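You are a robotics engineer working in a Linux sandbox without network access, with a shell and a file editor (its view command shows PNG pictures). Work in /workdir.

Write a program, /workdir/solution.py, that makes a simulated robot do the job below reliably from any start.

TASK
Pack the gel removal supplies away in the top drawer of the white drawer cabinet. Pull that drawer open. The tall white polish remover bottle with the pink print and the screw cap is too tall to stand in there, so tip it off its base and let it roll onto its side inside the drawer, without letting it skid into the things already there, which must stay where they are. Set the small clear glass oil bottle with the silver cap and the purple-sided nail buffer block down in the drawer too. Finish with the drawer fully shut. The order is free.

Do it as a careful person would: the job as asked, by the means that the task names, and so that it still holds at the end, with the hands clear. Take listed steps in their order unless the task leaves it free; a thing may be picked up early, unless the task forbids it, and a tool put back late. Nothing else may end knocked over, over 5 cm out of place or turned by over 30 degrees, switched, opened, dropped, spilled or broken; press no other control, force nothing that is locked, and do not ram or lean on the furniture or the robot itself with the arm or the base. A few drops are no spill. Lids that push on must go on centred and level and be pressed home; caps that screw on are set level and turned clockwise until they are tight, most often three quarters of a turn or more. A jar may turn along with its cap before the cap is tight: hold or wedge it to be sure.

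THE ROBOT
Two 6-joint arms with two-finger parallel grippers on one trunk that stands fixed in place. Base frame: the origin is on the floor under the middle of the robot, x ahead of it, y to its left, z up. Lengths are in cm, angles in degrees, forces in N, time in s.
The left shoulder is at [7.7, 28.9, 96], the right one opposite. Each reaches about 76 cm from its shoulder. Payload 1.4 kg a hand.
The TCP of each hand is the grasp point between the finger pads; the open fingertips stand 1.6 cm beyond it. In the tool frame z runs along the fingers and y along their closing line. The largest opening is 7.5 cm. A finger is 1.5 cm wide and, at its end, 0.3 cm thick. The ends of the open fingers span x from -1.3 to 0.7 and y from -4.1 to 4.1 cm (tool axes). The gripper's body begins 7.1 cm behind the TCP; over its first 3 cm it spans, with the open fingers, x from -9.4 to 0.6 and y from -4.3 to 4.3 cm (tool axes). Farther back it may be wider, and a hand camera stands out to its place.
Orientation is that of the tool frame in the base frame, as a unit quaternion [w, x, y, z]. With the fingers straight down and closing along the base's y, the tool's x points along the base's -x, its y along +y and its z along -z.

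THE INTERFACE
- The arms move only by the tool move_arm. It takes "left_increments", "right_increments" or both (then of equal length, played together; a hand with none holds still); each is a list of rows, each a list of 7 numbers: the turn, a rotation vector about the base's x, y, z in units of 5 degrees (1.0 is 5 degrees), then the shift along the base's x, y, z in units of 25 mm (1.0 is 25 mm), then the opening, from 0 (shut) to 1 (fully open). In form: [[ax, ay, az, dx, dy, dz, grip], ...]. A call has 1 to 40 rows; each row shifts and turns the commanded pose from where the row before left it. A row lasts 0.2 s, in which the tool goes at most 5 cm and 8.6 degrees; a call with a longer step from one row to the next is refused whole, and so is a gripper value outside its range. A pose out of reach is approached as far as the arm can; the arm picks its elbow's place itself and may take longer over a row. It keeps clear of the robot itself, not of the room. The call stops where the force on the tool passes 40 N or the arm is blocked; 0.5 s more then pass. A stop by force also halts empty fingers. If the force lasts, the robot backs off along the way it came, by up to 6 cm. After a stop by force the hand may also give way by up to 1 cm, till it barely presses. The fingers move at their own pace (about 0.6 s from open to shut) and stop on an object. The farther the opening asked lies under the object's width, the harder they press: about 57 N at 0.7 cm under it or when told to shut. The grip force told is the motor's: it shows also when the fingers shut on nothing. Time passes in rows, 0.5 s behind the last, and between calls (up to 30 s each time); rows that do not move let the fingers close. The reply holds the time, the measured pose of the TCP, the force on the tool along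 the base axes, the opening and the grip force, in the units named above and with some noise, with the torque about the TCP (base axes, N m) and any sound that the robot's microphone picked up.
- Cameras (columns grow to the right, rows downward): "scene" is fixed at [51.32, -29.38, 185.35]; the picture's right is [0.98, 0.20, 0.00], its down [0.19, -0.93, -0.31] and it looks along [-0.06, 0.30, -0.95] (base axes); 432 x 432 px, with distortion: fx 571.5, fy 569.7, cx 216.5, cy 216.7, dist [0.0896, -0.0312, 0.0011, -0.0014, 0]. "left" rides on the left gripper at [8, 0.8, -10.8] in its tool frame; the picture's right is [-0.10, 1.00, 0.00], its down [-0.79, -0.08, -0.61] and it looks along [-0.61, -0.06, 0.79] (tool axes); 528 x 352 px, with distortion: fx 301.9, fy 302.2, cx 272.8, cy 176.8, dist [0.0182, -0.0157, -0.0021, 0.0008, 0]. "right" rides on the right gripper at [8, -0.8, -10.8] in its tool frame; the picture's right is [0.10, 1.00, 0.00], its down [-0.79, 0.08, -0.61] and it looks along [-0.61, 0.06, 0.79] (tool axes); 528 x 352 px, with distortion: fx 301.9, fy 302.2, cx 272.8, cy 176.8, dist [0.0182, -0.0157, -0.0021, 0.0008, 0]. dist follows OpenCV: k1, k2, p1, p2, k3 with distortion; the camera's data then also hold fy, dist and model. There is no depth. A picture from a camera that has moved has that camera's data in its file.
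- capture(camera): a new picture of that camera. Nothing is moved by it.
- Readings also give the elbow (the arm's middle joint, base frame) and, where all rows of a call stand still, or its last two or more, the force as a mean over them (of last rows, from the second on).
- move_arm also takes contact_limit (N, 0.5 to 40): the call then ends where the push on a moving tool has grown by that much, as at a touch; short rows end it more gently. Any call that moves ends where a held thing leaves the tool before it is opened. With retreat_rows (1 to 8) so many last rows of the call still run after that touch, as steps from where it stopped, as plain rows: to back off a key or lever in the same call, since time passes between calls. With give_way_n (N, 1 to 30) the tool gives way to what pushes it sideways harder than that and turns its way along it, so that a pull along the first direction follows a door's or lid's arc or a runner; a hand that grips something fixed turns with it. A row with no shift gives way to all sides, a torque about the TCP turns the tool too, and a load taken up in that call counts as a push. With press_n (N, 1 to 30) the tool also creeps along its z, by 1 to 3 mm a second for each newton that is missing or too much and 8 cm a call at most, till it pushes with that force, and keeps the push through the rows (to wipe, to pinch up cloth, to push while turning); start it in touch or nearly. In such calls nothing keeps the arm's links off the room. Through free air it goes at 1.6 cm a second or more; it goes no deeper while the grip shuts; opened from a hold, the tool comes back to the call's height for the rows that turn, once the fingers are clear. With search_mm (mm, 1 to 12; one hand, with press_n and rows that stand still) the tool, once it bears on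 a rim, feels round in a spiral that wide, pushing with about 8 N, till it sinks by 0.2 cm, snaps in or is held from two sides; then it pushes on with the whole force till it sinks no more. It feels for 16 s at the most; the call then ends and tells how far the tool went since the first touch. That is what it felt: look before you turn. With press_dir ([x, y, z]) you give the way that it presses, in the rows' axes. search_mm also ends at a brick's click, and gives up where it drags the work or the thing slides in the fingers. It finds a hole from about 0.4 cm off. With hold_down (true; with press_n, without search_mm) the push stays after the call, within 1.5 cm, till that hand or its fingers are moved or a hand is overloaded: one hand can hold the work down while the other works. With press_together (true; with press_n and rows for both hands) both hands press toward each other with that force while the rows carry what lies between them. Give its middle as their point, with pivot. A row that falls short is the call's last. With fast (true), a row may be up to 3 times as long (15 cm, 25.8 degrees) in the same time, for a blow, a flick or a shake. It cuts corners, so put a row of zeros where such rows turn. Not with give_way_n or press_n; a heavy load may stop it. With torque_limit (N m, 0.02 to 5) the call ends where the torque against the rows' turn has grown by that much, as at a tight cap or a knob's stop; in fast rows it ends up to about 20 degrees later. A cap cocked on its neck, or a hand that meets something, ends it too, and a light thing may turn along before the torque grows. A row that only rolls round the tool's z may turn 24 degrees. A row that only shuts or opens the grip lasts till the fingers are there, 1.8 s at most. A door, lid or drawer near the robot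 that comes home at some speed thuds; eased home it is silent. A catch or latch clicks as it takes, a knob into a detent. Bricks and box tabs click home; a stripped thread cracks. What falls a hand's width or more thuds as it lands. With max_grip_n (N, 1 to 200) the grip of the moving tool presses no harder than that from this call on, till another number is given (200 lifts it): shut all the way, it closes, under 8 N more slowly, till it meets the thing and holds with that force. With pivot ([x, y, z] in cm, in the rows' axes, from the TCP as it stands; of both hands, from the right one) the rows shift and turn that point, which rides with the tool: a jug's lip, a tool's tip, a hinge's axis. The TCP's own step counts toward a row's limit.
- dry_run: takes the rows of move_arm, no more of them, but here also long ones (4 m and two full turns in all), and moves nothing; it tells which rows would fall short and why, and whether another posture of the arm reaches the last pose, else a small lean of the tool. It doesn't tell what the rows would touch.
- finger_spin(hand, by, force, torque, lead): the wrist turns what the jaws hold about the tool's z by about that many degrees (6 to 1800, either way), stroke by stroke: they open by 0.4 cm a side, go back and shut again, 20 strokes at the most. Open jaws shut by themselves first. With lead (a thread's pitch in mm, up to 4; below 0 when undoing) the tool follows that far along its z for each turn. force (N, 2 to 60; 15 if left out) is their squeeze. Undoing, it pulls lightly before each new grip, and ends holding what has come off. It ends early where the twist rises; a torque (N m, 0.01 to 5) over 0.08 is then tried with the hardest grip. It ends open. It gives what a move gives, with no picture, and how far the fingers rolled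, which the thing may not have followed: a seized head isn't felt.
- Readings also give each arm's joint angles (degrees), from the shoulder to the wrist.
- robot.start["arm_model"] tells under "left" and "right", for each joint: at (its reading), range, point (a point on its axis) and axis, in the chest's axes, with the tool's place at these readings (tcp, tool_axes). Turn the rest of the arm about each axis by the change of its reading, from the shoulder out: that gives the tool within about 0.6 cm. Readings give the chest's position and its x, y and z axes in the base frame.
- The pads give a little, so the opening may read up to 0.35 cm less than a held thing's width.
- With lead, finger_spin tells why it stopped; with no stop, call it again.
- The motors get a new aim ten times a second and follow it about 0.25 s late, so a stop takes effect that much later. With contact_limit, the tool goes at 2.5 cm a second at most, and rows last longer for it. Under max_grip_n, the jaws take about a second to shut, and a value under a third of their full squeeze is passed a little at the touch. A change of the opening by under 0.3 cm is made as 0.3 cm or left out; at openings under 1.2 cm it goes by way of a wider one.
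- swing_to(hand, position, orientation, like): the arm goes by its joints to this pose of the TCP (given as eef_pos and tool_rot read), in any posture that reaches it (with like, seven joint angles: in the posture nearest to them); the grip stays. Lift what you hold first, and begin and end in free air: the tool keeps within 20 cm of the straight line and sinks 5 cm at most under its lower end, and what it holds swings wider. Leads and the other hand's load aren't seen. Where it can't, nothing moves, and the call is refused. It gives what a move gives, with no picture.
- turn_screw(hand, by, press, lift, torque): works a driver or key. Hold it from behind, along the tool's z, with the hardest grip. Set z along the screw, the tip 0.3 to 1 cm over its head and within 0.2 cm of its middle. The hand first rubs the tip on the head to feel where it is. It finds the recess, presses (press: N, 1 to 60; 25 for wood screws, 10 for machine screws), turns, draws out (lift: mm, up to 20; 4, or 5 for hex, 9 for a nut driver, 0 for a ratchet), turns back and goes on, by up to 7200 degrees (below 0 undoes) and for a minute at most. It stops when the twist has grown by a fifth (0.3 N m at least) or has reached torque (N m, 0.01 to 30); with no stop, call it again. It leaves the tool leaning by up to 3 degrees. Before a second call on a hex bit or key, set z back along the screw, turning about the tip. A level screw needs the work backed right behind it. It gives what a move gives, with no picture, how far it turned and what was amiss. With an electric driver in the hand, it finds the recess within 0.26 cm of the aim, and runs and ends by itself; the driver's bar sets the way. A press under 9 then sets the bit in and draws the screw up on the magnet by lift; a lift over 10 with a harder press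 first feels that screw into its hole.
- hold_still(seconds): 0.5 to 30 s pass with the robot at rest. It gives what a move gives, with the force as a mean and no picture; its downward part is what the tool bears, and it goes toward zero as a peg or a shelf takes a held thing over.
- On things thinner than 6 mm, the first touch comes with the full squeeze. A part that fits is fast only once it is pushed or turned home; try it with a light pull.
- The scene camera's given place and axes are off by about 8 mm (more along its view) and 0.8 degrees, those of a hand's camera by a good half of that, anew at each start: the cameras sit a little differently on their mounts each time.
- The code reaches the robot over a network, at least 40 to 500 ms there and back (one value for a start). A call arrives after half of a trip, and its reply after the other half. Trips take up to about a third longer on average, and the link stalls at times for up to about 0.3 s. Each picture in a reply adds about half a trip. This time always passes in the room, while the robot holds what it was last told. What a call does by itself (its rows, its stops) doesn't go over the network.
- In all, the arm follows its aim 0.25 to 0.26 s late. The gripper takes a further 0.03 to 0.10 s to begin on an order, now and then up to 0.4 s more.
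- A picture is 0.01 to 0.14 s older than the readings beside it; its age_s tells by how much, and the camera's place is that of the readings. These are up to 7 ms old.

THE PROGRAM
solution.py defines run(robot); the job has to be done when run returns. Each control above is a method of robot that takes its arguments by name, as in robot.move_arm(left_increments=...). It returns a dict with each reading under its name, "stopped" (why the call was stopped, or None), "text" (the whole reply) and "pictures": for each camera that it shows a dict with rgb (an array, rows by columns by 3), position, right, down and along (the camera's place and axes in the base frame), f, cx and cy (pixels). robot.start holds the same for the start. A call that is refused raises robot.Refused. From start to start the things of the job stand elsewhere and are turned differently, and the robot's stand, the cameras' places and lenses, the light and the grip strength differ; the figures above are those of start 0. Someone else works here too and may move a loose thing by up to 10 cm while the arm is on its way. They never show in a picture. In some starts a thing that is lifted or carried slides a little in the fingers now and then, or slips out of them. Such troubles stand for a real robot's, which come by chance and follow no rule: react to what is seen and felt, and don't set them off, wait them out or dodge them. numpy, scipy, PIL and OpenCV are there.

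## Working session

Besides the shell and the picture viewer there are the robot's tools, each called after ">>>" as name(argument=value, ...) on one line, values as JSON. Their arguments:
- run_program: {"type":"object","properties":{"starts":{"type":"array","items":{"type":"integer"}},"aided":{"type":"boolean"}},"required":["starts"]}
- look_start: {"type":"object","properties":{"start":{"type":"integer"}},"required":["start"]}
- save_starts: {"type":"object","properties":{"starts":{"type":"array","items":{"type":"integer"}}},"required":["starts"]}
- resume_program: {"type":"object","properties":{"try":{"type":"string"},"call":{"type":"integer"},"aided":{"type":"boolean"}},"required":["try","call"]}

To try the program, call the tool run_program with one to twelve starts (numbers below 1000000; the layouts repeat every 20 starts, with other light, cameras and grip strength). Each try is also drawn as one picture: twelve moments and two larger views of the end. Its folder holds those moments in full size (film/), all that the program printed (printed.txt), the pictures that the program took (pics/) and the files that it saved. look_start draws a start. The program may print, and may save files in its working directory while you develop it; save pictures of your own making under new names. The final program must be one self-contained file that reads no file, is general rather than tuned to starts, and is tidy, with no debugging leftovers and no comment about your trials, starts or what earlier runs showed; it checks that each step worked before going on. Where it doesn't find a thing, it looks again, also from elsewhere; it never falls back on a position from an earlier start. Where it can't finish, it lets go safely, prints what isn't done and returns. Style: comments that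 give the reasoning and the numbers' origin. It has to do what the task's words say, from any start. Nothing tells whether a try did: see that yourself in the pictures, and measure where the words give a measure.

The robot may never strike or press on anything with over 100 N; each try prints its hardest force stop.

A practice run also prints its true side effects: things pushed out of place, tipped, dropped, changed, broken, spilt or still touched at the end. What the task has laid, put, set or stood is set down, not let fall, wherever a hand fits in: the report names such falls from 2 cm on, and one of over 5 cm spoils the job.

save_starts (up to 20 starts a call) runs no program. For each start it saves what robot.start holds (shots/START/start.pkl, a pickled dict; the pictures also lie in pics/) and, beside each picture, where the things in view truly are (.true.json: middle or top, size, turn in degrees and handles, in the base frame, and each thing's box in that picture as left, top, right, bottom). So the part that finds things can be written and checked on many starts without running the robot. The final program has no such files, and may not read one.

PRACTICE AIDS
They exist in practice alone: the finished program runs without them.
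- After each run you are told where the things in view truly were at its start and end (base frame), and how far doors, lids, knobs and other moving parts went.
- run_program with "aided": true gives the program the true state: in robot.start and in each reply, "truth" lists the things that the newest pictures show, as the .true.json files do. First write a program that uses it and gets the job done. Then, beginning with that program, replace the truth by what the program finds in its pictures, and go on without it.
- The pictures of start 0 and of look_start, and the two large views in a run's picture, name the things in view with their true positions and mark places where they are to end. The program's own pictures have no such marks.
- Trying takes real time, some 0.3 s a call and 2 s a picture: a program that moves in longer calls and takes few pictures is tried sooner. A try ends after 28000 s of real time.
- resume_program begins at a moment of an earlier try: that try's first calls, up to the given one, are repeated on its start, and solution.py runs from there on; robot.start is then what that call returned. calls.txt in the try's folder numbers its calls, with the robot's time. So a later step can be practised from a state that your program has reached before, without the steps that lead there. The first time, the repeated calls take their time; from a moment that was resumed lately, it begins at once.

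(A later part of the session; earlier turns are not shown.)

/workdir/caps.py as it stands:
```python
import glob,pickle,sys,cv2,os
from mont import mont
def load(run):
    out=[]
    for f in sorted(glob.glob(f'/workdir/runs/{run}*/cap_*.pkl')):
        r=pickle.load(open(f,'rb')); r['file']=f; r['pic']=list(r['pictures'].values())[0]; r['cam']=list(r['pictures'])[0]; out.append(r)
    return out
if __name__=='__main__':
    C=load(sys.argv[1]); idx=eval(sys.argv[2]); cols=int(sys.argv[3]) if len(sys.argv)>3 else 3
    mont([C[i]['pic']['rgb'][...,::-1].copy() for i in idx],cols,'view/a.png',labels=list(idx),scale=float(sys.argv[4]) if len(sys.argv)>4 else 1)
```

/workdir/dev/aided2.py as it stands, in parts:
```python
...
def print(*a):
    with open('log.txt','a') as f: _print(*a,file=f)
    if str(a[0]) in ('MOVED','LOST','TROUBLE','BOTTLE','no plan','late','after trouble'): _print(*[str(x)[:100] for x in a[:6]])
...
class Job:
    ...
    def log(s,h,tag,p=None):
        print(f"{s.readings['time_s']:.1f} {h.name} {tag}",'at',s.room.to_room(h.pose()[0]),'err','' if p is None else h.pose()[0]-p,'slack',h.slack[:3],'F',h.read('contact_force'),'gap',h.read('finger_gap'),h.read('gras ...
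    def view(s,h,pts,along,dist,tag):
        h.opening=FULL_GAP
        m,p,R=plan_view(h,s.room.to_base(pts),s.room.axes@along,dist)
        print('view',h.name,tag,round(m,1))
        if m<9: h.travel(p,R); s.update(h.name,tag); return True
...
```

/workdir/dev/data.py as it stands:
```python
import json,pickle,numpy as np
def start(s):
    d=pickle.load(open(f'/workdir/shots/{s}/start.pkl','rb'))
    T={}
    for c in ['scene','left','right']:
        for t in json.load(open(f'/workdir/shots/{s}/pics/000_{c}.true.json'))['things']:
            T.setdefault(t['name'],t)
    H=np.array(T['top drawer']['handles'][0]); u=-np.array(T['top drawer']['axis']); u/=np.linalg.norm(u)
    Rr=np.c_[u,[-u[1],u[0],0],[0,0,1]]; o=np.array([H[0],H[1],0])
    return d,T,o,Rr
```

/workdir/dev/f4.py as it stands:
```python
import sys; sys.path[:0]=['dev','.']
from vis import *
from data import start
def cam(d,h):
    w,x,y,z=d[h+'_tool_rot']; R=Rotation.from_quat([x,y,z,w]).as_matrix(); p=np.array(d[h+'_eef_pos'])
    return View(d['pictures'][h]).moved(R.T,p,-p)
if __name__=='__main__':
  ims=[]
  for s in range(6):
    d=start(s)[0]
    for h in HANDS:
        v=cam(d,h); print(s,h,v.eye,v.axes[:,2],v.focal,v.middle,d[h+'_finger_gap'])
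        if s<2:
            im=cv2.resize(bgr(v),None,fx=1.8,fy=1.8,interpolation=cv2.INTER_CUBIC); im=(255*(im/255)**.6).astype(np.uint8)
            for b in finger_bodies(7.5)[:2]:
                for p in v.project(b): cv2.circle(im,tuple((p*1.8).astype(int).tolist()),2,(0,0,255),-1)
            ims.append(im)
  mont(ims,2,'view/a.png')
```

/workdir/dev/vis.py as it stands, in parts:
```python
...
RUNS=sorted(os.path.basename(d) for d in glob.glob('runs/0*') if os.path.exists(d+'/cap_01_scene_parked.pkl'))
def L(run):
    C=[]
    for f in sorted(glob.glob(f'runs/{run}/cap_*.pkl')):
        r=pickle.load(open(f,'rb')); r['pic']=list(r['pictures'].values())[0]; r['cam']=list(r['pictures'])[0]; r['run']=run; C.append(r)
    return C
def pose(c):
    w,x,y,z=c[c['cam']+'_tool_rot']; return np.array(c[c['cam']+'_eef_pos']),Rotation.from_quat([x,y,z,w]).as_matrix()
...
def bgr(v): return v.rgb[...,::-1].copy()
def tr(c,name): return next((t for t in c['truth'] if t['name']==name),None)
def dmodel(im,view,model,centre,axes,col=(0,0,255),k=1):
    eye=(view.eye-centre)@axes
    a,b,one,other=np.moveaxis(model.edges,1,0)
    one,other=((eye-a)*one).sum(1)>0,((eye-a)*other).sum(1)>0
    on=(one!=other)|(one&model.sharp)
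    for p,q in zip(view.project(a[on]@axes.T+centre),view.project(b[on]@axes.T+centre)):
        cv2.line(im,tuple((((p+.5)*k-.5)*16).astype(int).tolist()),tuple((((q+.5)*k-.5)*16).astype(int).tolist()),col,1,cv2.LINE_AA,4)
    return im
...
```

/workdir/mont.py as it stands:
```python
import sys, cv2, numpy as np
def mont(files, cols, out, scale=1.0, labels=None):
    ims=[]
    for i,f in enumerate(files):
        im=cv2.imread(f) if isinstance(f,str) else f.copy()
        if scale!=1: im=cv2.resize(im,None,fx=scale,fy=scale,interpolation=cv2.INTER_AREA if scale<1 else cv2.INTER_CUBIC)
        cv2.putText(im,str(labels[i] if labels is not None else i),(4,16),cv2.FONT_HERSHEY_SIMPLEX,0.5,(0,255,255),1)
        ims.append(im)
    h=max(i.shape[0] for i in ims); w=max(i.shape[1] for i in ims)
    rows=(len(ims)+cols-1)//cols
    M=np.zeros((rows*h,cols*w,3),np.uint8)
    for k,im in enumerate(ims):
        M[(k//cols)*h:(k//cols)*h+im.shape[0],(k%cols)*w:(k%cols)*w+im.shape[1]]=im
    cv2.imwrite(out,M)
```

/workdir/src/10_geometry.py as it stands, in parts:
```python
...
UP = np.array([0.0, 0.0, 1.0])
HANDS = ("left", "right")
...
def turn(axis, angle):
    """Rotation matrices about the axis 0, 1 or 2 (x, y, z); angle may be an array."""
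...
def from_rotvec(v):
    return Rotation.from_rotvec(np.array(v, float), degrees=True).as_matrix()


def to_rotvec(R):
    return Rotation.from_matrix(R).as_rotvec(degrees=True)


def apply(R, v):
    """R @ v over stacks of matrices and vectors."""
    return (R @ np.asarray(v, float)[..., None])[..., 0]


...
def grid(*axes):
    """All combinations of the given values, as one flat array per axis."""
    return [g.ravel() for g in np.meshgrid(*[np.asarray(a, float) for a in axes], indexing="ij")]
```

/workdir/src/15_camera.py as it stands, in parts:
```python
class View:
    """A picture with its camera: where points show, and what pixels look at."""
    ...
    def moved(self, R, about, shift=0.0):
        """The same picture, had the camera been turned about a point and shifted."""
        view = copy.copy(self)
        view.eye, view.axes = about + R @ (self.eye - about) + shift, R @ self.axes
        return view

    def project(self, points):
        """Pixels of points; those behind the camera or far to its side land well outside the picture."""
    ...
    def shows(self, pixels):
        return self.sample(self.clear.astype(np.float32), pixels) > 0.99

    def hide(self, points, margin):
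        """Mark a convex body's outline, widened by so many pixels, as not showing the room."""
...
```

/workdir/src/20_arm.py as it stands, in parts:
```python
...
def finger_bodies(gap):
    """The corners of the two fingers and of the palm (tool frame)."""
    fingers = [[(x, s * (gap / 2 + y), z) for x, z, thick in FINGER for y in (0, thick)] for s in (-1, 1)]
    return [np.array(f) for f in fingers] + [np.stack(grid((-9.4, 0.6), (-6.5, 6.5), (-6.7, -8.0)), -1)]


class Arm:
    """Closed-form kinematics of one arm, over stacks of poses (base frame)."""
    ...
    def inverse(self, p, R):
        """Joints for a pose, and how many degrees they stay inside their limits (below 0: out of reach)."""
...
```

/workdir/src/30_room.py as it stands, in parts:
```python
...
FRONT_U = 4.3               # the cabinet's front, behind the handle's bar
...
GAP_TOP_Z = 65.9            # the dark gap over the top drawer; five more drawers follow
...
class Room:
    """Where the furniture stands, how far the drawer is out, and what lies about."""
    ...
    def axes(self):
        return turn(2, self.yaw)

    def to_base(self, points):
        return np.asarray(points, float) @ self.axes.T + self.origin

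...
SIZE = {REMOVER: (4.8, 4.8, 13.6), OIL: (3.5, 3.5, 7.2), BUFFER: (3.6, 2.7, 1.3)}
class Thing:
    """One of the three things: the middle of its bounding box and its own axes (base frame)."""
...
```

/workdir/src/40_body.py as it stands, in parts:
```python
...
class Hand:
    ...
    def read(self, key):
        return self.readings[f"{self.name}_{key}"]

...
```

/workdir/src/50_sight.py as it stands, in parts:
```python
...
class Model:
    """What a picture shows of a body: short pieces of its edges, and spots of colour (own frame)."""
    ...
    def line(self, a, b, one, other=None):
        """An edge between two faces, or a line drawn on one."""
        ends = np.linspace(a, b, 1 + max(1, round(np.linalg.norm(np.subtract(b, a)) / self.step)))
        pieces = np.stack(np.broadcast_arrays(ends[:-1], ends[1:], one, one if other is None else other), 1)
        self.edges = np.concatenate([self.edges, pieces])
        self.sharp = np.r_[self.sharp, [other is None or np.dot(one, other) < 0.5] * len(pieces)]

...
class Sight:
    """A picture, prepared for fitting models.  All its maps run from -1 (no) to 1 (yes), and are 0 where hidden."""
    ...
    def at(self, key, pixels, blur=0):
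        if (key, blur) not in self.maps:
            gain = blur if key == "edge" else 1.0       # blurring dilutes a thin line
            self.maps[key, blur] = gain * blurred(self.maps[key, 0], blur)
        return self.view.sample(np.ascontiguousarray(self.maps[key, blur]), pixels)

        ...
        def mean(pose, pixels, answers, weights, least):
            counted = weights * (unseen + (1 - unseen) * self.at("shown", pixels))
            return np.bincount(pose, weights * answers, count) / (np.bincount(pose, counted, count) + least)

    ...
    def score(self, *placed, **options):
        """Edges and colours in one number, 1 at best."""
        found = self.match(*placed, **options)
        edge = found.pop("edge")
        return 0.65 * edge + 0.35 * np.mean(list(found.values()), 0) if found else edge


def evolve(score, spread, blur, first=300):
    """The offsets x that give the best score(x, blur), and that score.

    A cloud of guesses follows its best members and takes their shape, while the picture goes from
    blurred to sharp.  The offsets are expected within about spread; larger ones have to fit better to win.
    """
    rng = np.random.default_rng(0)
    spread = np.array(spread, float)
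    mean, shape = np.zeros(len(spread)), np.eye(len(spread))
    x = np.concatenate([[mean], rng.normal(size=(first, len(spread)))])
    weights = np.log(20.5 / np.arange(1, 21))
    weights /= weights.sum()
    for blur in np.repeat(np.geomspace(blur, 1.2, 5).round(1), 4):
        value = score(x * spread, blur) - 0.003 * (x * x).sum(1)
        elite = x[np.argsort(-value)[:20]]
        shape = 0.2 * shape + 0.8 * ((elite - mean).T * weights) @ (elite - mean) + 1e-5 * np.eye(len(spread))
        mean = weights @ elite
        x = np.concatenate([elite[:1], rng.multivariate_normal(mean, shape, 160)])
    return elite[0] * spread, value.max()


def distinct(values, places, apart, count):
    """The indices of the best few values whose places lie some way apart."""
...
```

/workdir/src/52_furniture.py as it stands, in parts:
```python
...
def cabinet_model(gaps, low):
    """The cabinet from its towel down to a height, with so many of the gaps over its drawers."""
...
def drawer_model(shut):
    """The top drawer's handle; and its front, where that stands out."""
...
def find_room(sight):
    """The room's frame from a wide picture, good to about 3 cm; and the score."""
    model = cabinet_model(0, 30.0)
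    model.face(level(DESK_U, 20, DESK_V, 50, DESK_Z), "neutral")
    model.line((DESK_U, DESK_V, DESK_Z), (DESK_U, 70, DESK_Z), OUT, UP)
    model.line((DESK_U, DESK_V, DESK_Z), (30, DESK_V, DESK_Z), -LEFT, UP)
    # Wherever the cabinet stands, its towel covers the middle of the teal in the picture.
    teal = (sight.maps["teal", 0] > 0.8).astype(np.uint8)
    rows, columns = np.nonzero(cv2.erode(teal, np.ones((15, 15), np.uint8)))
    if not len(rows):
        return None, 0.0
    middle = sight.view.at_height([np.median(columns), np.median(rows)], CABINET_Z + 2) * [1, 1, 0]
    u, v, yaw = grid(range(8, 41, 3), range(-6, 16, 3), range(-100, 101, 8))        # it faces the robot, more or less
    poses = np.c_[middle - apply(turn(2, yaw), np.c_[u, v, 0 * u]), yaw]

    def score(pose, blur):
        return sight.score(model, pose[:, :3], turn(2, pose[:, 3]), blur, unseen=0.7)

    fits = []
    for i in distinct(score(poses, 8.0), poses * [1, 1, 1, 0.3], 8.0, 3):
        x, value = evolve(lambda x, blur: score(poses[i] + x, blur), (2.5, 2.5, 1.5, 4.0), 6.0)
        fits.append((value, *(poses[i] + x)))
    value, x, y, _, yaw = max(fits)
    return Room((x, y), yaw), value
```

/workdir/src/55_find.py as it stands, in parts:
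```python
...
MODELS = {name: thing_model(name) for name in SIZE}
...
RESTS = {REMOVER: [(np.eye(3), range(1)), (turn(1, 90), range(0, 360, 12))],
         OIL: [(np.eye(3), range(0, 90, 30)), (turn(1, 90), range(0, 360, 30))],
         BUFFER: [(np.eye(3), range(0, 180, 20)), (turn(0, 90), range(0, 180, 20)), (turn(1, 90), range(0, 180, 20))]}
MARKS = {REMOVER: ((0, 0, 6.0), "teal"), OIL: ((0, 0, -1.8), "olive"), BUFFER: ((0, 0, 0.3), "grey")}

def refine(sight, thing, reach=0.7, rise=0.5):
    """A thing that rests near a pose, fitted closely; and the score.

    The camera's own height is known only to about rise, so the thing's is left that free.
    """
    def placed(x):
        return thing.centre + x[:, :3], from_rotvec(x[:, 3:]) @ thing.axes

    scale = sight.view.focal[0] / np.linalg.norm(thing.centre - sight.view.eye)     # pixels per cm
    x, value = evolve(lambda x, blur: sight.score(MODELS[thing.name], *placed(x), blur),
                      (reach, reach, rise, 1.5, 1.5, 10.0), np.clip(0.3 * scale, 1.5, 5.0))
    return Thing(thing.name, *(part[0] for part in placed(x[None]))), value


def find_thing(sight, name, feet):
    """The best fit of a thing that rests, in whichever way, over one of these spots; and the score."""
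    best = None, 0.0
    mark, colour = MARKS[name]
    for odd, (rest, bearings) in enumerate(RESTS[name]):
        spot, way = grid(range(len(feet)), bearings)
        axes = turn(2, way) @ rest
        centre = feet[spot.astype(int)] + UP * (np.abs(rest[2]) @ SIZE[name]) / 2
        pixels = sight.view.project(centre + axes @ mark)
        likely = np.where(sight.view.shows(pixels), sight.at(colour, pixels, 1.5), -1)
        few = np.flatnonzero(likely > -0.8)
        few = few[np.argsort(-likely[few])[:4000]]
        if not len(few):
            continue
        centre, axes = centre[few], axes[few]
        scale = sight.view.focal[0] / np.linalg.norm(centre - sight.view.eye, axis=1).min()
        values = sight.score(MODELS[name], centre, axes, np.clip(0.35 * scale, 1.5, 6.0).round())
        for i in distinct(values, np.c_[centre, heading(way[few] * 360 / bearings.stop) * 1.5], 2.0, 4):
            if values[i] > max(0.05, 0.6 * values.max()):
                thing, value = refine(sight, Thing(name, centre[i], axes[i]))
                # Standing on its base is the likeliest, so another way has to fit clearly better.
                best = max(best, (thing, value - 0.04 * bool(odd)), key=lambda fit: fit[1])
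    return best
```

View /workdir/view/a.png

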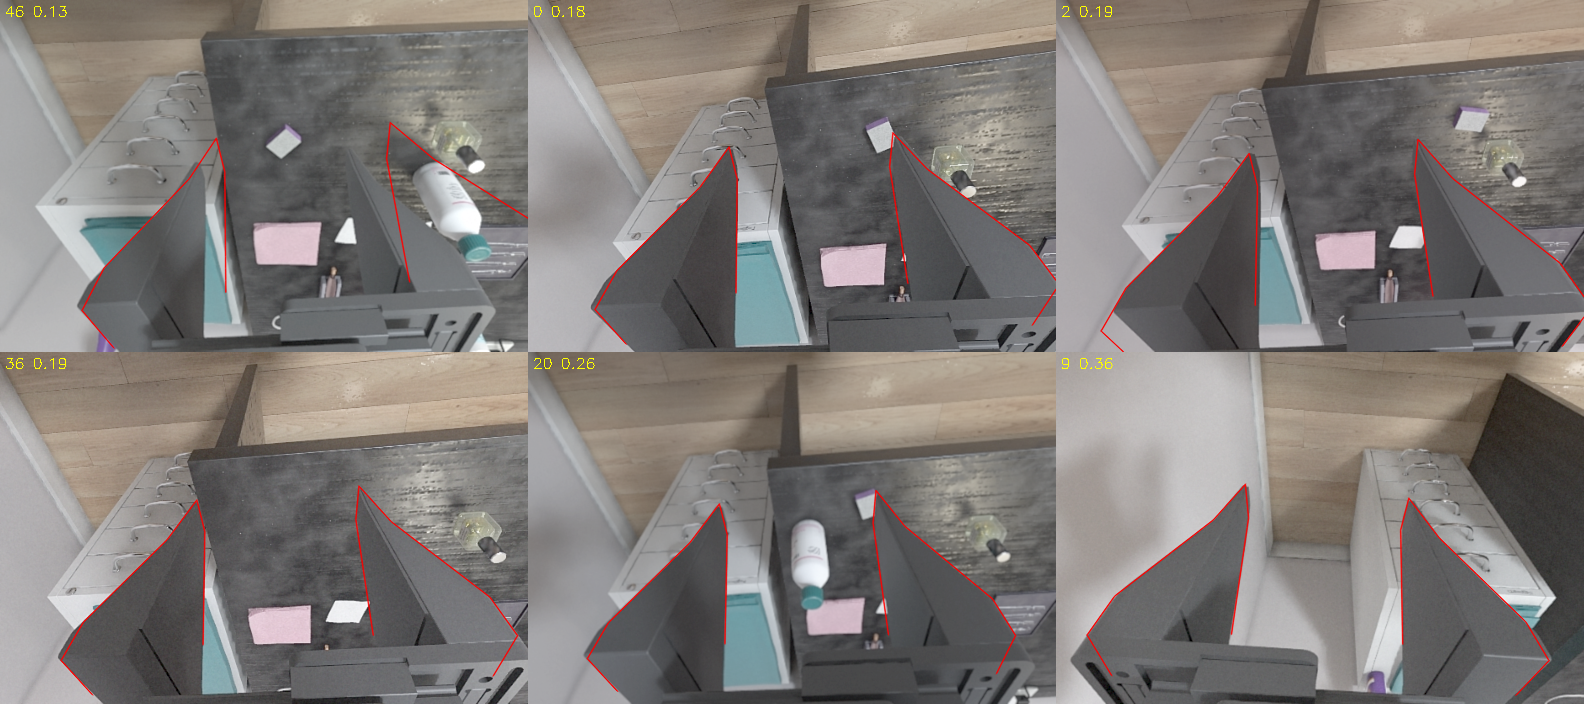

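```bash
cd /workdir && sed -i '/"dark": np/d' src/50_sight.py && cat > dev/f6.py <<'EOF'
import sys; sys.path[:0]=['dev','.']
from vis import *
from data import start
from f4 import cam
from scipy.optimize import minimize
def outline(t):
    return [(t[0],0,-3.2),(t[1],0,1.2),(0.4,t[2],t[3]),(0.6,t[4],t[5]),(0.6,t[6],t[7]),(0.6,t[8],t[9]),(-1.5,t[10],t[9])]
def fmodel(t):
    m=Model(0.5)
    for s in (-1,1):
        P=[(x,s*(3.75+y),z) for x,y,z in outline(t)]
        for a,b in zip(P,P[1:]): m.line(a,b,(1,0,0))
    return m
t=np.array([-3.94,-.93,.25,2.0,.76,-1.17,2.35,-5.05,2.35,-6.3,2.45])
S=[Sight(cam(start(s)[0],h)) for s in range(60) for h in HANDS]
def placed(s,x):
    v=s.view; Rm=from_rotvec(x[:,3:]@v.axes.T); Rt=np.swapaxes(Rm,1,2)
    return v.eye-apply(Rt,v.eye+x[:,:3]@v.axes.T),Rt
def fit(s,m): return evolve(lambda x,b:s.score(m,*placed(s,x),b),(.4,.4,.8,.4,.4,.4),6.0,3000)
for it in range(2):
    m=fmodel(t); F=[fit(s,m) for s in S]; X=np.array([f[0] for f in F]); V=np.array([f[1] for f in F])
    print(it,t,'\nL',X[::2].mean(0),'R',X[1::2].mean(0),'\nstd',X.std(0),'max',np.abs(X).max(0),V.mean(),V.min())
    if it: break
    X0=X-X.mean(0)
    for blur in (2.5,1.5):
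        def cost(t):
            m=fmodel(t); return -np.mean([s.score(m,*placed(s,x[None]),blur)[0] for s,x in zip(S[:60],X0)])
        t=minimize(cost,t,method='Powell',options=dict(maxfev=350,xtol=.02,direc=np.eye(11)*.1)).x
print(np.array(outline(t))); print(X[46],X[2])
order=np.argsort(V)[[0,1,2,3]].tolist()+[46,2]
mont([dmodel((255*(bgr(S[i].view)/255)**.6).astype(np.uint8),S[i].view,m,*[q[0] for q in placed(S[i],X[i][None])]) for i in order],3,'view/a.png',1,['%d %.2f'%(i,V[i]) for i in order])
EOF
python3 dev/f6.py
```

```text
0 [-3.94 -0.93  0.25  2.    0.76 -1.17  2.35 -5.05  2.35 -6.3   2.45] 
L [-0.02 -0.01  0.07 -0.01 -0.26 -0.23] R [-0.06  0.09  0.02 -0.06  0.26  0.15] 
std [0.3  0.27 0.48 0.21 0.31 0.34] max [1.49 0.67 1.28 0.63 0.72 0.93] 0.4235601916530115 0.12574211329483043
1 [-3.94 -0.9   0.27  2.09  0.81 -1.16  2.38 -5.01  2.39 -6.26  2.51] 
L [ 0.   -0.05  0.07 -0.   -0.26 -0.24] R [-0.06  0.05 -0.   -0.05  0.26  0.17] 
std [0.28 0.27 0.49 0.22 0.32 0.35] max [1.26 0.66 1.26 0.59 0.74 0.9 ] 0.42273762017544864 0.20123968287963115
[[-3.94  0.   -3.2 ]
 [-0.9   0.    1.2 ]
 [ 0.4   0.27  2.09]
 [ 0.6   0.81 -1.16]
 [ 0.6   2.38 -5.01]
 [ 0.6   2.39 -6.26]
 [-1.5   2.51 -6.26]]
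[-1.26  0.33  0.78  0.01 -0.17  0.69] [-0.12 -0.46  0.45 -0.01 -0.62 -0.32]
```

View /workdir/view/a.png

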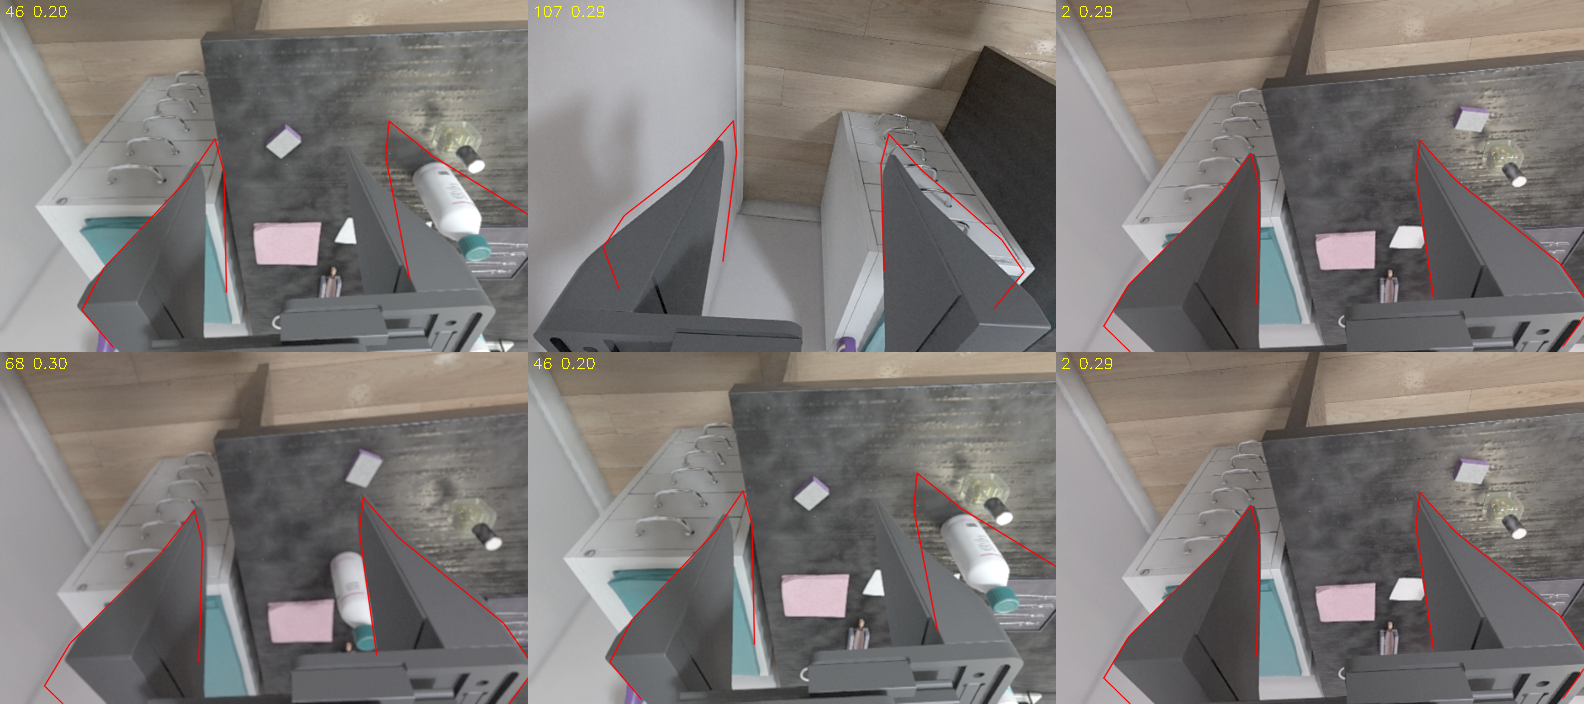

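```bash
cd /workdir && cat > dev/f7.py <<'EOF'
import sys; sys.path[:0]=['dev','.']
from vis import *
from data import start
from f4 import cam
from scipy.optimize import minimize
def search(score,seeds,spread,blur,count=3):
    fits=[]
    for i in distinct(score(seeds,blur),seeds/spread,2.5,count):
        x,value=evolve(lambda x,b:score(seeds[i]+x,b),spread,blur); fits.append((seeds[i]+x,value))
    return max(fits,key=lambda f:f[1])
def outline(t):
    return [(t[0],0,-3.2),(t[1],0,1.2),(t[11],t[2],t[3]),(t[11],t[4],t[5]),(t[11],t[6],t[7]),(t[11],t[8],t[9]),(-1.5,t[10],t[9])]
def fmodel(t):
    m=Model(0.5)
    for s in (-1,1):
        P=[(x,s*(3.75+y),z) for x,y,z in outline(t)]
        for a,b in zip(P,P[1:]): m.line(a,b,(1,0,0))
    return m
t=np.array([-3.94,-.93,.25,2.0,.76,-1.17,2.35,-5.05,2.35,-6.3,2.45,.6])
S=[Sight(cam(start(s)[0],h)) for s in range(60) for h in HANDS]
def placed(s,x): return -x@s.view.axes.T,np.broadcast_to(np.eye(3),(len(x),3,3))
seeds=np.stack(grid(np.arange(-1.2,1.21,.12),np.arange(-1.2,1.21,.12),np.arange(-2,2.1,.25)),-1)
def fit(s,m): return search(lambda x,b:s.score(m,*placed(s,x),b),seeds,(.1,.1,.2),2.5)
for it in range(2):
    t0=time.time(); m=fmodel(t); F=[fit(s,m) for s in S]; X=np.array([f[0] for f in F]); V=np.array([f[1] for f in F])
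    print(it,t,'\nL',X[::2].mean(0),'R',X[1::2].mean(0),'\nstd',X.std(0),'max',np.abs(X).max(0),V.mean(),V.min(),(time.time()-t0)/120)
    if it: break
    X0=X-X.mean(0)
    for blur in (2.5,1.5):
        def cost(t):
            m=fmodel(t); return -np.mean([s.score(m,*placed(s,x[None]),blur)[0] for s,x in zip(S[:60],X0)])
        t=minimize(cost,t,method='Powell',options=dict(maxfev=400,xtol=.02,direc=np.eye(12)*.1)).x
print(np.array(outline(t))); print(X[46],X[2])
order=np.argsort(V)[[0,1,2,3]].tolist()+[46,2]
mont([dmodel((255*(bgr(S[i].view)/255)**.6).astype(np.uint8),S[i].view,m,*[q[0] for q in placed(S[i],X[i][None])]) for i in order],3,'view/a.png',1,['%d %.2f'%(i,V[i]) for i in order])
EOF
python3 dev/f7.py
```

```text
0 [-3.94 -0.93  0.25  2.    0.76 -1.17  2.35 -5.05  2.35 -6.3   2.45  0.6 ] 
L [-0.02 -0.01 -0.01] R [-0.01  0.08 -0.02] 
std [0.27 0.27 0.48] max [0.75 0.62 1.24] 0.41660138398642793 0.28556175731284633 0.2395930230617523
1 [-3.93 -0.95  0.14  1.77  0.8  -1.2   2.35 -5.01  2.35 -6.26  2.45  0.61] 
L [-0.02 -0.04  0.02] R [-0.01  0.05  0.  ] 
std [0.27 0.27 0.48] max [0.75 0.59 1.22] 0.42687258328442496 0.30172875958578554 0.20651814937591553
[[-3.93  0.   -3.2 ]
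 [-0.95  0.    1.2 ]
 [ 0.61  0.14  1.77]
 [ 0.61  0.8  -1.2 ]
 [ 0.61  2.35 -5.01]
 [ 0.61  2.35 -6.26]
 [-1.5   2.45 -6.26]]
[ 0.   -0.55 -1.19] [-0.27 -0.26  0.06]
```

View /workdir/view/a.png

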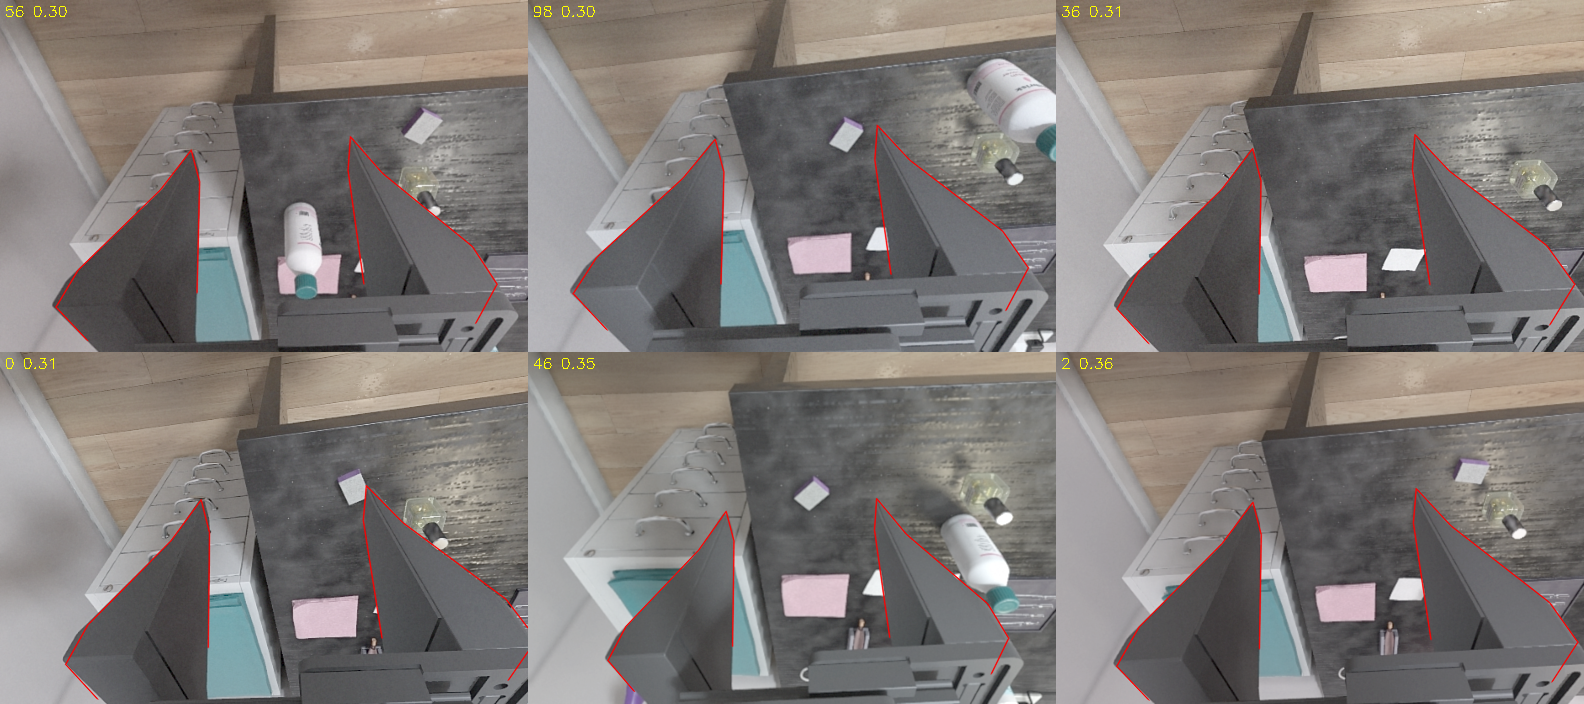

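```bash
cd /workdir && python3 - <<'EOF'
s=open('src/50_sight.py').read()
a=s.index('def evolve(')
s=s[:a]+'''def evolve(score, guess, spread, blur):
    """The parameters x near a guess that give the best score(x, blur), and that score.

    A cloud of tries follows its best members and takes their shape, while the picture goes from
    blurred to sharp.  x is expected within about spread of the guess; farther off it has to fit better to win.
    """
    rng = np.random.default_rng(0)
    mean, shape = np.zeros(len(guess)), np.eye(len(guess))
    x = np.concatenate([[mean], rng.normal(size=(300, len(guess)))])
    weights = np.log(20.5 / np.arange(1, 21))
    weights /= weights.sum()
    for blur in np.repeat(np.geomspace(blur, 1.2, 5).round(1), 4):
        value = score(guess + x * spread, blur) - 0.003 * (x * x).sum(1)
        elite = x[np.argsort(-value)[:20]]
        shape = 0.2 * shape + 0.8 * ((elite - mean).T * weights) @ (elite - mean) + 1e-5 * np.eye(len(guess))
        mean = weights @ elite
        x = np.concatenate([elite[:1], rng.multivariate_normal(mean, shape, 160)])
    return guess + elite[0] * spread, value.max()


def search(score, seeds, spread, blur, count=3):
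    """As evolve, from the best few of many seeds that lie well apart."""
    values = np.concatenate([score(part, blur) for part in np.array_split(seeds, 1 + len(seeds) // 2000)])
    least, fits = min(values.max(), 0.6 * values.max()), []
    while len(fits) < count and values.max() >= least:
        guess = seeds[values.argmax()]
        fits.append(evolve(score, guess, spread, blur))
        values[np.linalg.norm((seeds - guess) / spread, axis=1) < 3.0] = -np.inf
    return max(fits, key=lambda fit: fit[1])


def find_mount(view, gap):
    """How far a hand's camera (given in the tool's frame) sits off its place, from its own fingers; and the score."""
    # One finger's outline: x, thickness and z.  Traced in the pictures of many mountings, whose errors average out.
    outline = [(-3.93, 0, -3.2), (-0.95, 0, 1.2), (0.6, 0.14, 1.77), (0.6, 0.8, -1.2),
               (0.6, 2.35, -5.0), (0.6, 2.35, -6.26), (-1.5, 2.45, -6.26)]
    model, sight = Model(0.5), Sight(view)
    for side, (a, b) in itertools.product((-1, 1), zip(outline, outline[1:])):
        model.line(*(np.add([a, b], (0, gap / 2, 0)) * (1, side, 1)), (1, 0, 0))
    across = np.arange(-1.2, 1.21, 0.12)
    x, value = search(lambda x, blur: sight.score(model, -x @ view.axes.T, turn(2, 0 * x[:, 0]), blur),
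                      np.stack(grid(across, across, np.arange(-2, 2.1, 0.25)), -1), (0.1, 0.1, 0.2), 2.5)
    return view.axes @ x, value


'''
open('src/50_sight.py','w').write(s)

s=open('src/52_furniture.py').read()
a=s.index('    poses = np.c_[middle')
s=s[:a]+'''    (x, y, _, yaw), value = search(lambda x, blur: sight.score(model, x[:, :3], turn(2, x[:, 3]), blur, unseen=0.7),
                                   np.c_[middle - apply(turn(2, yaw), np.c_[u, v, 0 * u]), yaw], (2.5, 2.5, 1.5, 4.0), 6.0)
    return Room((x, y), yaw), value


class Seen:
    """How the cabinet shows against where it is thought to be: turned about one of its points, and shifted.

    The point is sought within reach, the roll about the line of sight within rolls, and the drawer at pulls.
    """

    def __init__(self, view, room, about, reach, rolls=(0,), pulls=None, tilt=1.0):
        pulls = [room.pull] if pulls is None else pulls
        shut = max(pulls) < 5
        sight, about = Sight(view, furniture=True), room.to_base(about)
        cabinet = cabinet_model(5, 20.0) if shut else cabinet_model(1, GAP_TOP_Z)
        drawer = drawer_model(shut)

        def score(x, blur):
            R = from_rotvec(x[:, 3:6] @ view.axes.T)
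            origin, axes = about + x[:, :3] @ view.axes.T + R @ (room.origin - about), R @ room.axes
            share = 0.25 if shut else 0.5
            return ((1 - share) * sight.score(cabinet, origin, axes, blur, unseen=0.2)
                    + share * sight.score(drawer, origin - x[:, 6:] * axes[:, :, 0], axes, blur))

        step = 4.0 * np.linalg.norm(about - view.eye) / view.focal[0]       # four pixels
        across = np.arange(-reach, reach + step, step)
        seeds = np.stack(grid(across, across, np.array([-0.4, 0, 0.4]) * reach, [0], [0], rolls, pulls), -1)
        spread = (step, step, 0.2 * reach + 0.2, tilt, tilt, 0.7 * tilt, 0.5 if len(pulls) > 1 else 1e-3)
        x, self.score = search(score, seeds, spread, 3.0)
        self.about, self.shift, self.pull = about, view.axes @ x[:3], x[6]
        self.turn = from_rotvec(view.axes @ x[3:6])

    def undo(self, point):
        """Where a point that goes with the camera lies, if the cabinet stands as thought."""
        return self.about + (point - self.about - self.shift) @ self.turn


'''
open('src/52_furniture.py','w').write(s)

s=open('src/55_find.py').read()
a=s.index('def refine(')
s=s[:a]+'''def find_thing(sight, name, feet):
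    """The best fit of a thing that rests, in whichever way, over one of these spots; and the score."""
    best = None, 0.0
    mark, colour = MARKS[name]
    for odd, (rest, bearings) in enumerate(RESTS[name]):
        def placed(x):
            return x[:, :3], turn(0, x[:, 3]) @ turn(1, x[:, 4]) @ turn(2, x[:, 5]) @ rest

        spot, way = grid(range(len(feet)), bearings)
        seeds = np.c_[feet[spot.astype(int)] + UP * (np.abs(rest[2]) @ SIZE[name]) / 2, 0 * way, 0 * way, way]
        pixels = sight.view.project(seeds[:, :3] + placed(seeds)[1] @ mark)
        likely = np.where(sight.view.shows(pixels), sight.at(colour, pixels, 1.5), -1)
        seeds = seeds[np.argsort(-likely)[:min(6000, (likely > -0.8).sum())]]
        if not len(seeds):
            continue
        scale = sight.view.focal[0] / np.linalg.norm(seeds[:, :3] - sight.view.eye, axis=1).min()      # pixels per cm
        # The camera's own height and lean are a little uncertain, so the thing's are left as free.
        x, value = search(lambda x, blur: sight.score(MODELS[name], *placed(x), blur), seeds,
                          (0.7, 0.7, 0.6, 1.5, 1.5, 10.0), np.clip(0.3 * scale, 1.5, 5.0).round(1), 4)
        # Standing on its base is the likeliest, so another way has to fit clearly better.
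        value -= 0.04 * bool(odd)
        if value > best[1]:
            best = Thing(name, x[:3], turn(2, x[5]) @ rest), value
    return best


'''
open('src/55_find.py','w').write(s)
EOF
cat > dev/g1.py <<'EOF'
import sys; sys.path[:0]=['dev','.']
from vis import *
from data import start
CACHE='dev/cal.pkl'
def arm(run,h): return Arm(start(int(run.split('start')[1]))[0],h)
def waxes(a,p,R): return R@turn(2,-a.inverse(p,R)[0][5])
def corrected(c,cal,skew=True):
    v=View(c['pic'])
    if c['cam']=='scene': return v
    p,R=pose(c); k=cal[c['run'],c['cam']]
    v=v.moved(np.eye(3),p,R@k['mount'])
    for b in finger_bodies(c[c['cam']+'_finger_gap']): v.hide(p+b@R.T,3)
    return v.moved(from_rotvec(waxes(arm(c['run'],c['cam']),p,R)@k['skew']),p) if skew and 'skew' in k else v
def troom(c):
    r=Room(*c['room']); t=tr(c,'top drawer'); r.pull=t['now'] if t else 0; return r
if __name__=='__main__':
  cal={}; ims=[]; lab=[]; E=[]
  for run in RUNS:
    if run[:3] in ('010','011','012','014','015') : continue
    C=L(run); d=start(int(run.split('start')[1]))[0]
    rough,_=find_room(Sight(View(C[0]['pic']),True))
    for h in HANDS:
        w,x,y,z=d[h+'_tool_rot']; R=Rotation.from_quat([x,y,z,w]).as_matrix(); p=np.array(d[h+'_eef_pos'])
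        m,val=find_mount(View(d['pictures'][h]).moved(R.T,p,-p),7.5); cal[run,h]=dict(mount=m)
        c=next((c for c in C if c['tag']=='cab' and c['cam']==h),None)
        if c is None: continue
        p,R=pose(c); m2,val2=find_mount(View(c['pic']).moved(R.T,p,-p),c[h+'_finger_gap'])
        v=corrected(c,cal); t0=time.time()
        s=Seen(v,rough,(FRONT_U,0,52),8.0,(-5,-2.5,0,2.5,5),tilt=2.5)
        skew=-to_rotvec(s.turn); origin=rough.origin-(s.undo(p)-p); cal[run,h]['skew']=skew@waxes(arm(run,h),p,R)
        E.append(origin-troom(c).origin)
        print(run,h,'mount',m,m2-m,'skew',skew,'origin err',E[-1],'yaw err %.1f'%(rough.yaw-troom(c).yaw),'%.2f %.1fs'%(s.score,time.time()-t0))
        o=s.about+s.shift+s.turn@(rough.origin-s.about); im=dmodel(bgr(v),v,cabinet_model(5,20),o,s.turn@rough.axes); dmodel(im,v,drawer_model(True),o,s.turn@rough.axes)
        ims.append((s.score,im,run+h))
  print(np.mean(E,0),np.std(E,0))
  pickle.dump(cal,open(CACHE,'wb')); ims.sort(key=lambda x:x[0])
  mont([i[1] for i in ims[:6]],3,'view/a.png',1,[i[2] for i in ims])
EOF
python3 dev/g1.py
```

```text
009_start0 left mount [-0.01 -0.48  0.21] [-0.05  0.02 -0.  ] skew [ 1.14 -0.02 -3.42] origin err [-0.01 -1.6   0.85] yaw err -0.4 0.49 1.6s
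009_start0 right mount [-0.24  0.12  0.51] [-0.03  0.02 -0.04] skew [-1.63  0.79 -0.42] origin err [ 0.41 -0.53  0.38] yaw err -0.4 0.49 2.0s
013_start1 left mount [ 0.18 -0.25  0.21] [-0.01  0.02 -0.03] skew [-0.59 -1.26 -0.02] origin err [ 0.02 -0.45 -0.08] yaw err -0.0 0.50 1.6s
013_start1 right mount [-0.09 -0.1  -0.34] [-0.01  0.03 -0.06] skew [-1.73  2.97  2.13] origin err [-0.    1.05  0.2 ] yaw err -0.0 0.40 2.0s
016_start1 left mount [ 0.18 -0.25  0.21] [0.01 0.05 0.01] skew [-0.68 -1.16  0.07] origin err [-0.02 -0.43 -0.1 ] yaw err -0.0 0.49 1.6s
016_start1 right mount [-0.09 -0.1  -0.34] [-0.09 -0.02 -0.12] skew [-1.62  2.53 -0.16] origin err [ 0.46 -0.16  0.05] yaw err -0.0 0.40 1.9s
016_start2 left mount [-0.55  0.13  0.53] [-0.01 -0.03  0.02] skew [ 0.7   0.63 -0.13] origin err [-0.37 -0.89  0.2 ] yaw err 0.7 0.51 1.7s
016_start2 right mount [ 0.09 -0.06 -0.55] [ 0.02  0.03 -0.01] skew [-0.13  1.11  0.35] origin err [ 0.08 -0.21 -0.12] yaw err 0.7 0.46 2.1s
016_start3 left mount [0.43 0.13 0.04] [-0.05  0.04  0.03] skew [-2.35 -2.1   2.55] origin err [ 0.16 -0.87  0.13] yaw err 0.2 0.45 2.0s
016_start3 right mount [-0.01  0.05 -0.26] [ 0.09 -0.03  0.03] skew [-0.9   1.18 -2.6 ] origin err [-0.14  0.4   0.26] yaw err 0.2 0.41 2.0s
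017_start10 left mount [ 0.5   0.3  -0.21] [-0.03 -0.05 -0.02] skew [ 0.09 -1.56  1.59] origin err [-0.24 -0.41  0.16] yaw err 0.6 0.50 1.7s
017_start10 right mount [-0.26 -0.08 -0.12] [ 0.04  0.06 -0.  ] skew [-0.85  0.52 -2.41] origin err [ 0.03 -0.56 -0.11] yaw err 0.6 0.47 2.0s
017_start11 left mount [0.   0.02 0.1 ] [-0.05 -0.02  0.02] skew [ 0.08 -0.41 -0.94] origin err [ 0.16 -0.35  0.36] yaw err 0.3 0.51 1.6s
017_start11 right mount [-0.25 -0.42 -0.23] [-0.   -0.01  0.01] skew [ 1.51 -1.32 -1.44] origin err [ 0.24 -0.39 -0.26] yaw err 0.3 0.49 1.9s
017_start4 left mount [-0.41  0.03  0.36] [ 0.04 -0.04  0.02] skew [-0.07 -1.08  2.03] origin err [-0.25 -0.37  0.06] yaw err 0.8 0.52 1.5s
017_start4 right mount [-0.09  0.09  0.17] [ 0.04 -0.02 -0.  ] skew [ 0.65 -1.08 -1.74] origin err [ 0.05 -0.29 -0.29] yaw err 0.8 0.47 1.8s
017_start5 left mount [ 0.25 -0.16 -0.35] [0.   0.01 0.01] skew [0.06 1.6  1.77] origin err [-0.37 -1.03  0.27] yaw err 0.4 0.51 1.5s
017_start5 right mount [-0.87  0.09  0.18] [ 0.03 -0.09  0.01] skew [ 2.31  0.43 -0.22] origin err [ 0.24 -0.17 -0.11] yaw err 0.4 0.48 1.9s
017_start6 left mount [-0.46 -0.14  0.35] [ 0.01 -0.04  0.02] skew [ 0.22 -0.77 -1.64] origin err [-0.25 -0.7   0.04] yaw err 0.1 0.55 1.7s
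017_start6 right mount [-0.7  -0.08  0.37] [ 0.1  -0.04  0.03] skew [-2.31  1.21 -0.74] origin err [ 0.14 -0.42  0.05] yaw err 0.1 0.47 2.1s
017_start7 left mount [-0.06 -0.13 -0.14] [-0.05  0.01  0.07] skew [3.94 2.02 1.67] origin err [-1.05 -1.48  0.65] yaw err -0.9 0.50 1.5s
017_start7 right mount [-0.62 -0.42  0.61] [ 0.01 -0.04  0.01] skew [-3.33  1.32 -2.03] origin err [-0.04 -0.22 -0.04] yaw err -0.9 0.46 1.9s
017_start8 left mount [-0.43  0.18  0.72] [-0.   -0.02  0.03] skew [ 0.37  0.89 -0.03] origin err [-0.28 -0.96  0.15] yaw err 0.3 0.53 1.6s
017_start8 right mount [-0.09  0.18  0.77] [0.04 0.03 0.02] skew [-0.46 -3.7  -1.05] origin err [ 0.01 -0.95 -0.55] yaw err 0.3 0.47 2.0s
017_start9 left mount [-0.78 -0.2   0.33] [-0.09 -0.   -0.07] skew [-0.36 -2.35 -0.4 ] origin err [ 0.04  0.35 -0.61] yaw err 0.6 0.54 1.7s
017_start9 right mount [-0.07 -0.03 -0.28] [-0.06 -0.12 -0.02] skew [-0.   -2.67  2.28] origin err [ 0.13 -0.72 -0.69] yaw err 0.6 0.48 1.9s
018_start10 left mount [ 0.5   0.3  -0.21] [-0.03 -0.04 -0.03] skew [ 0.11 -1.81  1.62] origin err [-0.26 -0.38  0.33] yaw err 0.6 0.50 1.6s
018_start10 right mount [-0.26 -0.08 -0.12] [ 0.04  0.06 -0.01] skew [-0.98  0.66 -2.3 ] origin err [-0.05 -0.62 -0.09] yaw err 0.6 0.48 2.1s
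018_start12 left mount [ 0.34 -0.42 -0.25] [-0.03 -0.04  0.07] skew [-2.66 -0.55  1.27] origin err [ 0.3  -0.53  0.23] yaw err -0.2 0.51 1.6s
018_start12 right mount [ 0.12  0.56 -0.12] [-0.    0.01  0.01] skew [-0.54 -1.77 -1.97] origin err [-0.08 -0.39 -0.33] yaw err -0.2 0.47 2.0s
018_start13 left mount [-0.06  0.09  0.68] [ 0.04 -0.03 -0.02] skew [3.32 0.88 0.44] origin err [-0.42 -0.7   0.28] yaw err 1.0 0.54 1.6s
018_start13 right mount [ 0.29 -0.32  0.08] [-0.02 -0.04  0.02] skew [-2.28 -0.3   1.01] origin err [-0.07 -0.19 -0.09] yaw err 1.0 0.45 1.8s
018_start14 left mount [-0.24  0.3   0.09] [ 0.01 -0.01  0.02] skew [ 0.53  1.84 -0.73] origin err [-0.5  -1.67  0.45] yaw err -0.0 0.49 1.7s
018_start14 right mount [ 0.11  0.3  -0.43] [-0.   -0.    0.02] skew [ 2.75 -1.94 -2.98] origin err [-0.11 -0.55 -0.36] yaw err -0.0 0.44 2.1s
018_start15 left mount [ 0.5  -0.08 -0.45] [-0.05 -0.03  0.04] skew [0.84 0.83 6.42] origin err [-0.13 -1.03  0.18] yaw err 1.0 0.46 2.0s
018_start16 left mount [ 0.32 -0.16 -0.22] [-0.01  0.01 -0.07] skew [-0.03  0.84 -0.18] origin err [-0.17 -1.08  0.2 ] yaw err 0.9 0.52 1.6s
018_start16 right mount [ 0.1   0.11 -0.1 ] [0.14 0.01 0.01] skew [-1.11  1.23  2.59] origin err [ 0.3  -0.07  0.09] yaw err 0.9 0.48 2.0s
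[-0.06 -0.53  0.05] [0.28 0.52 0.32]
```

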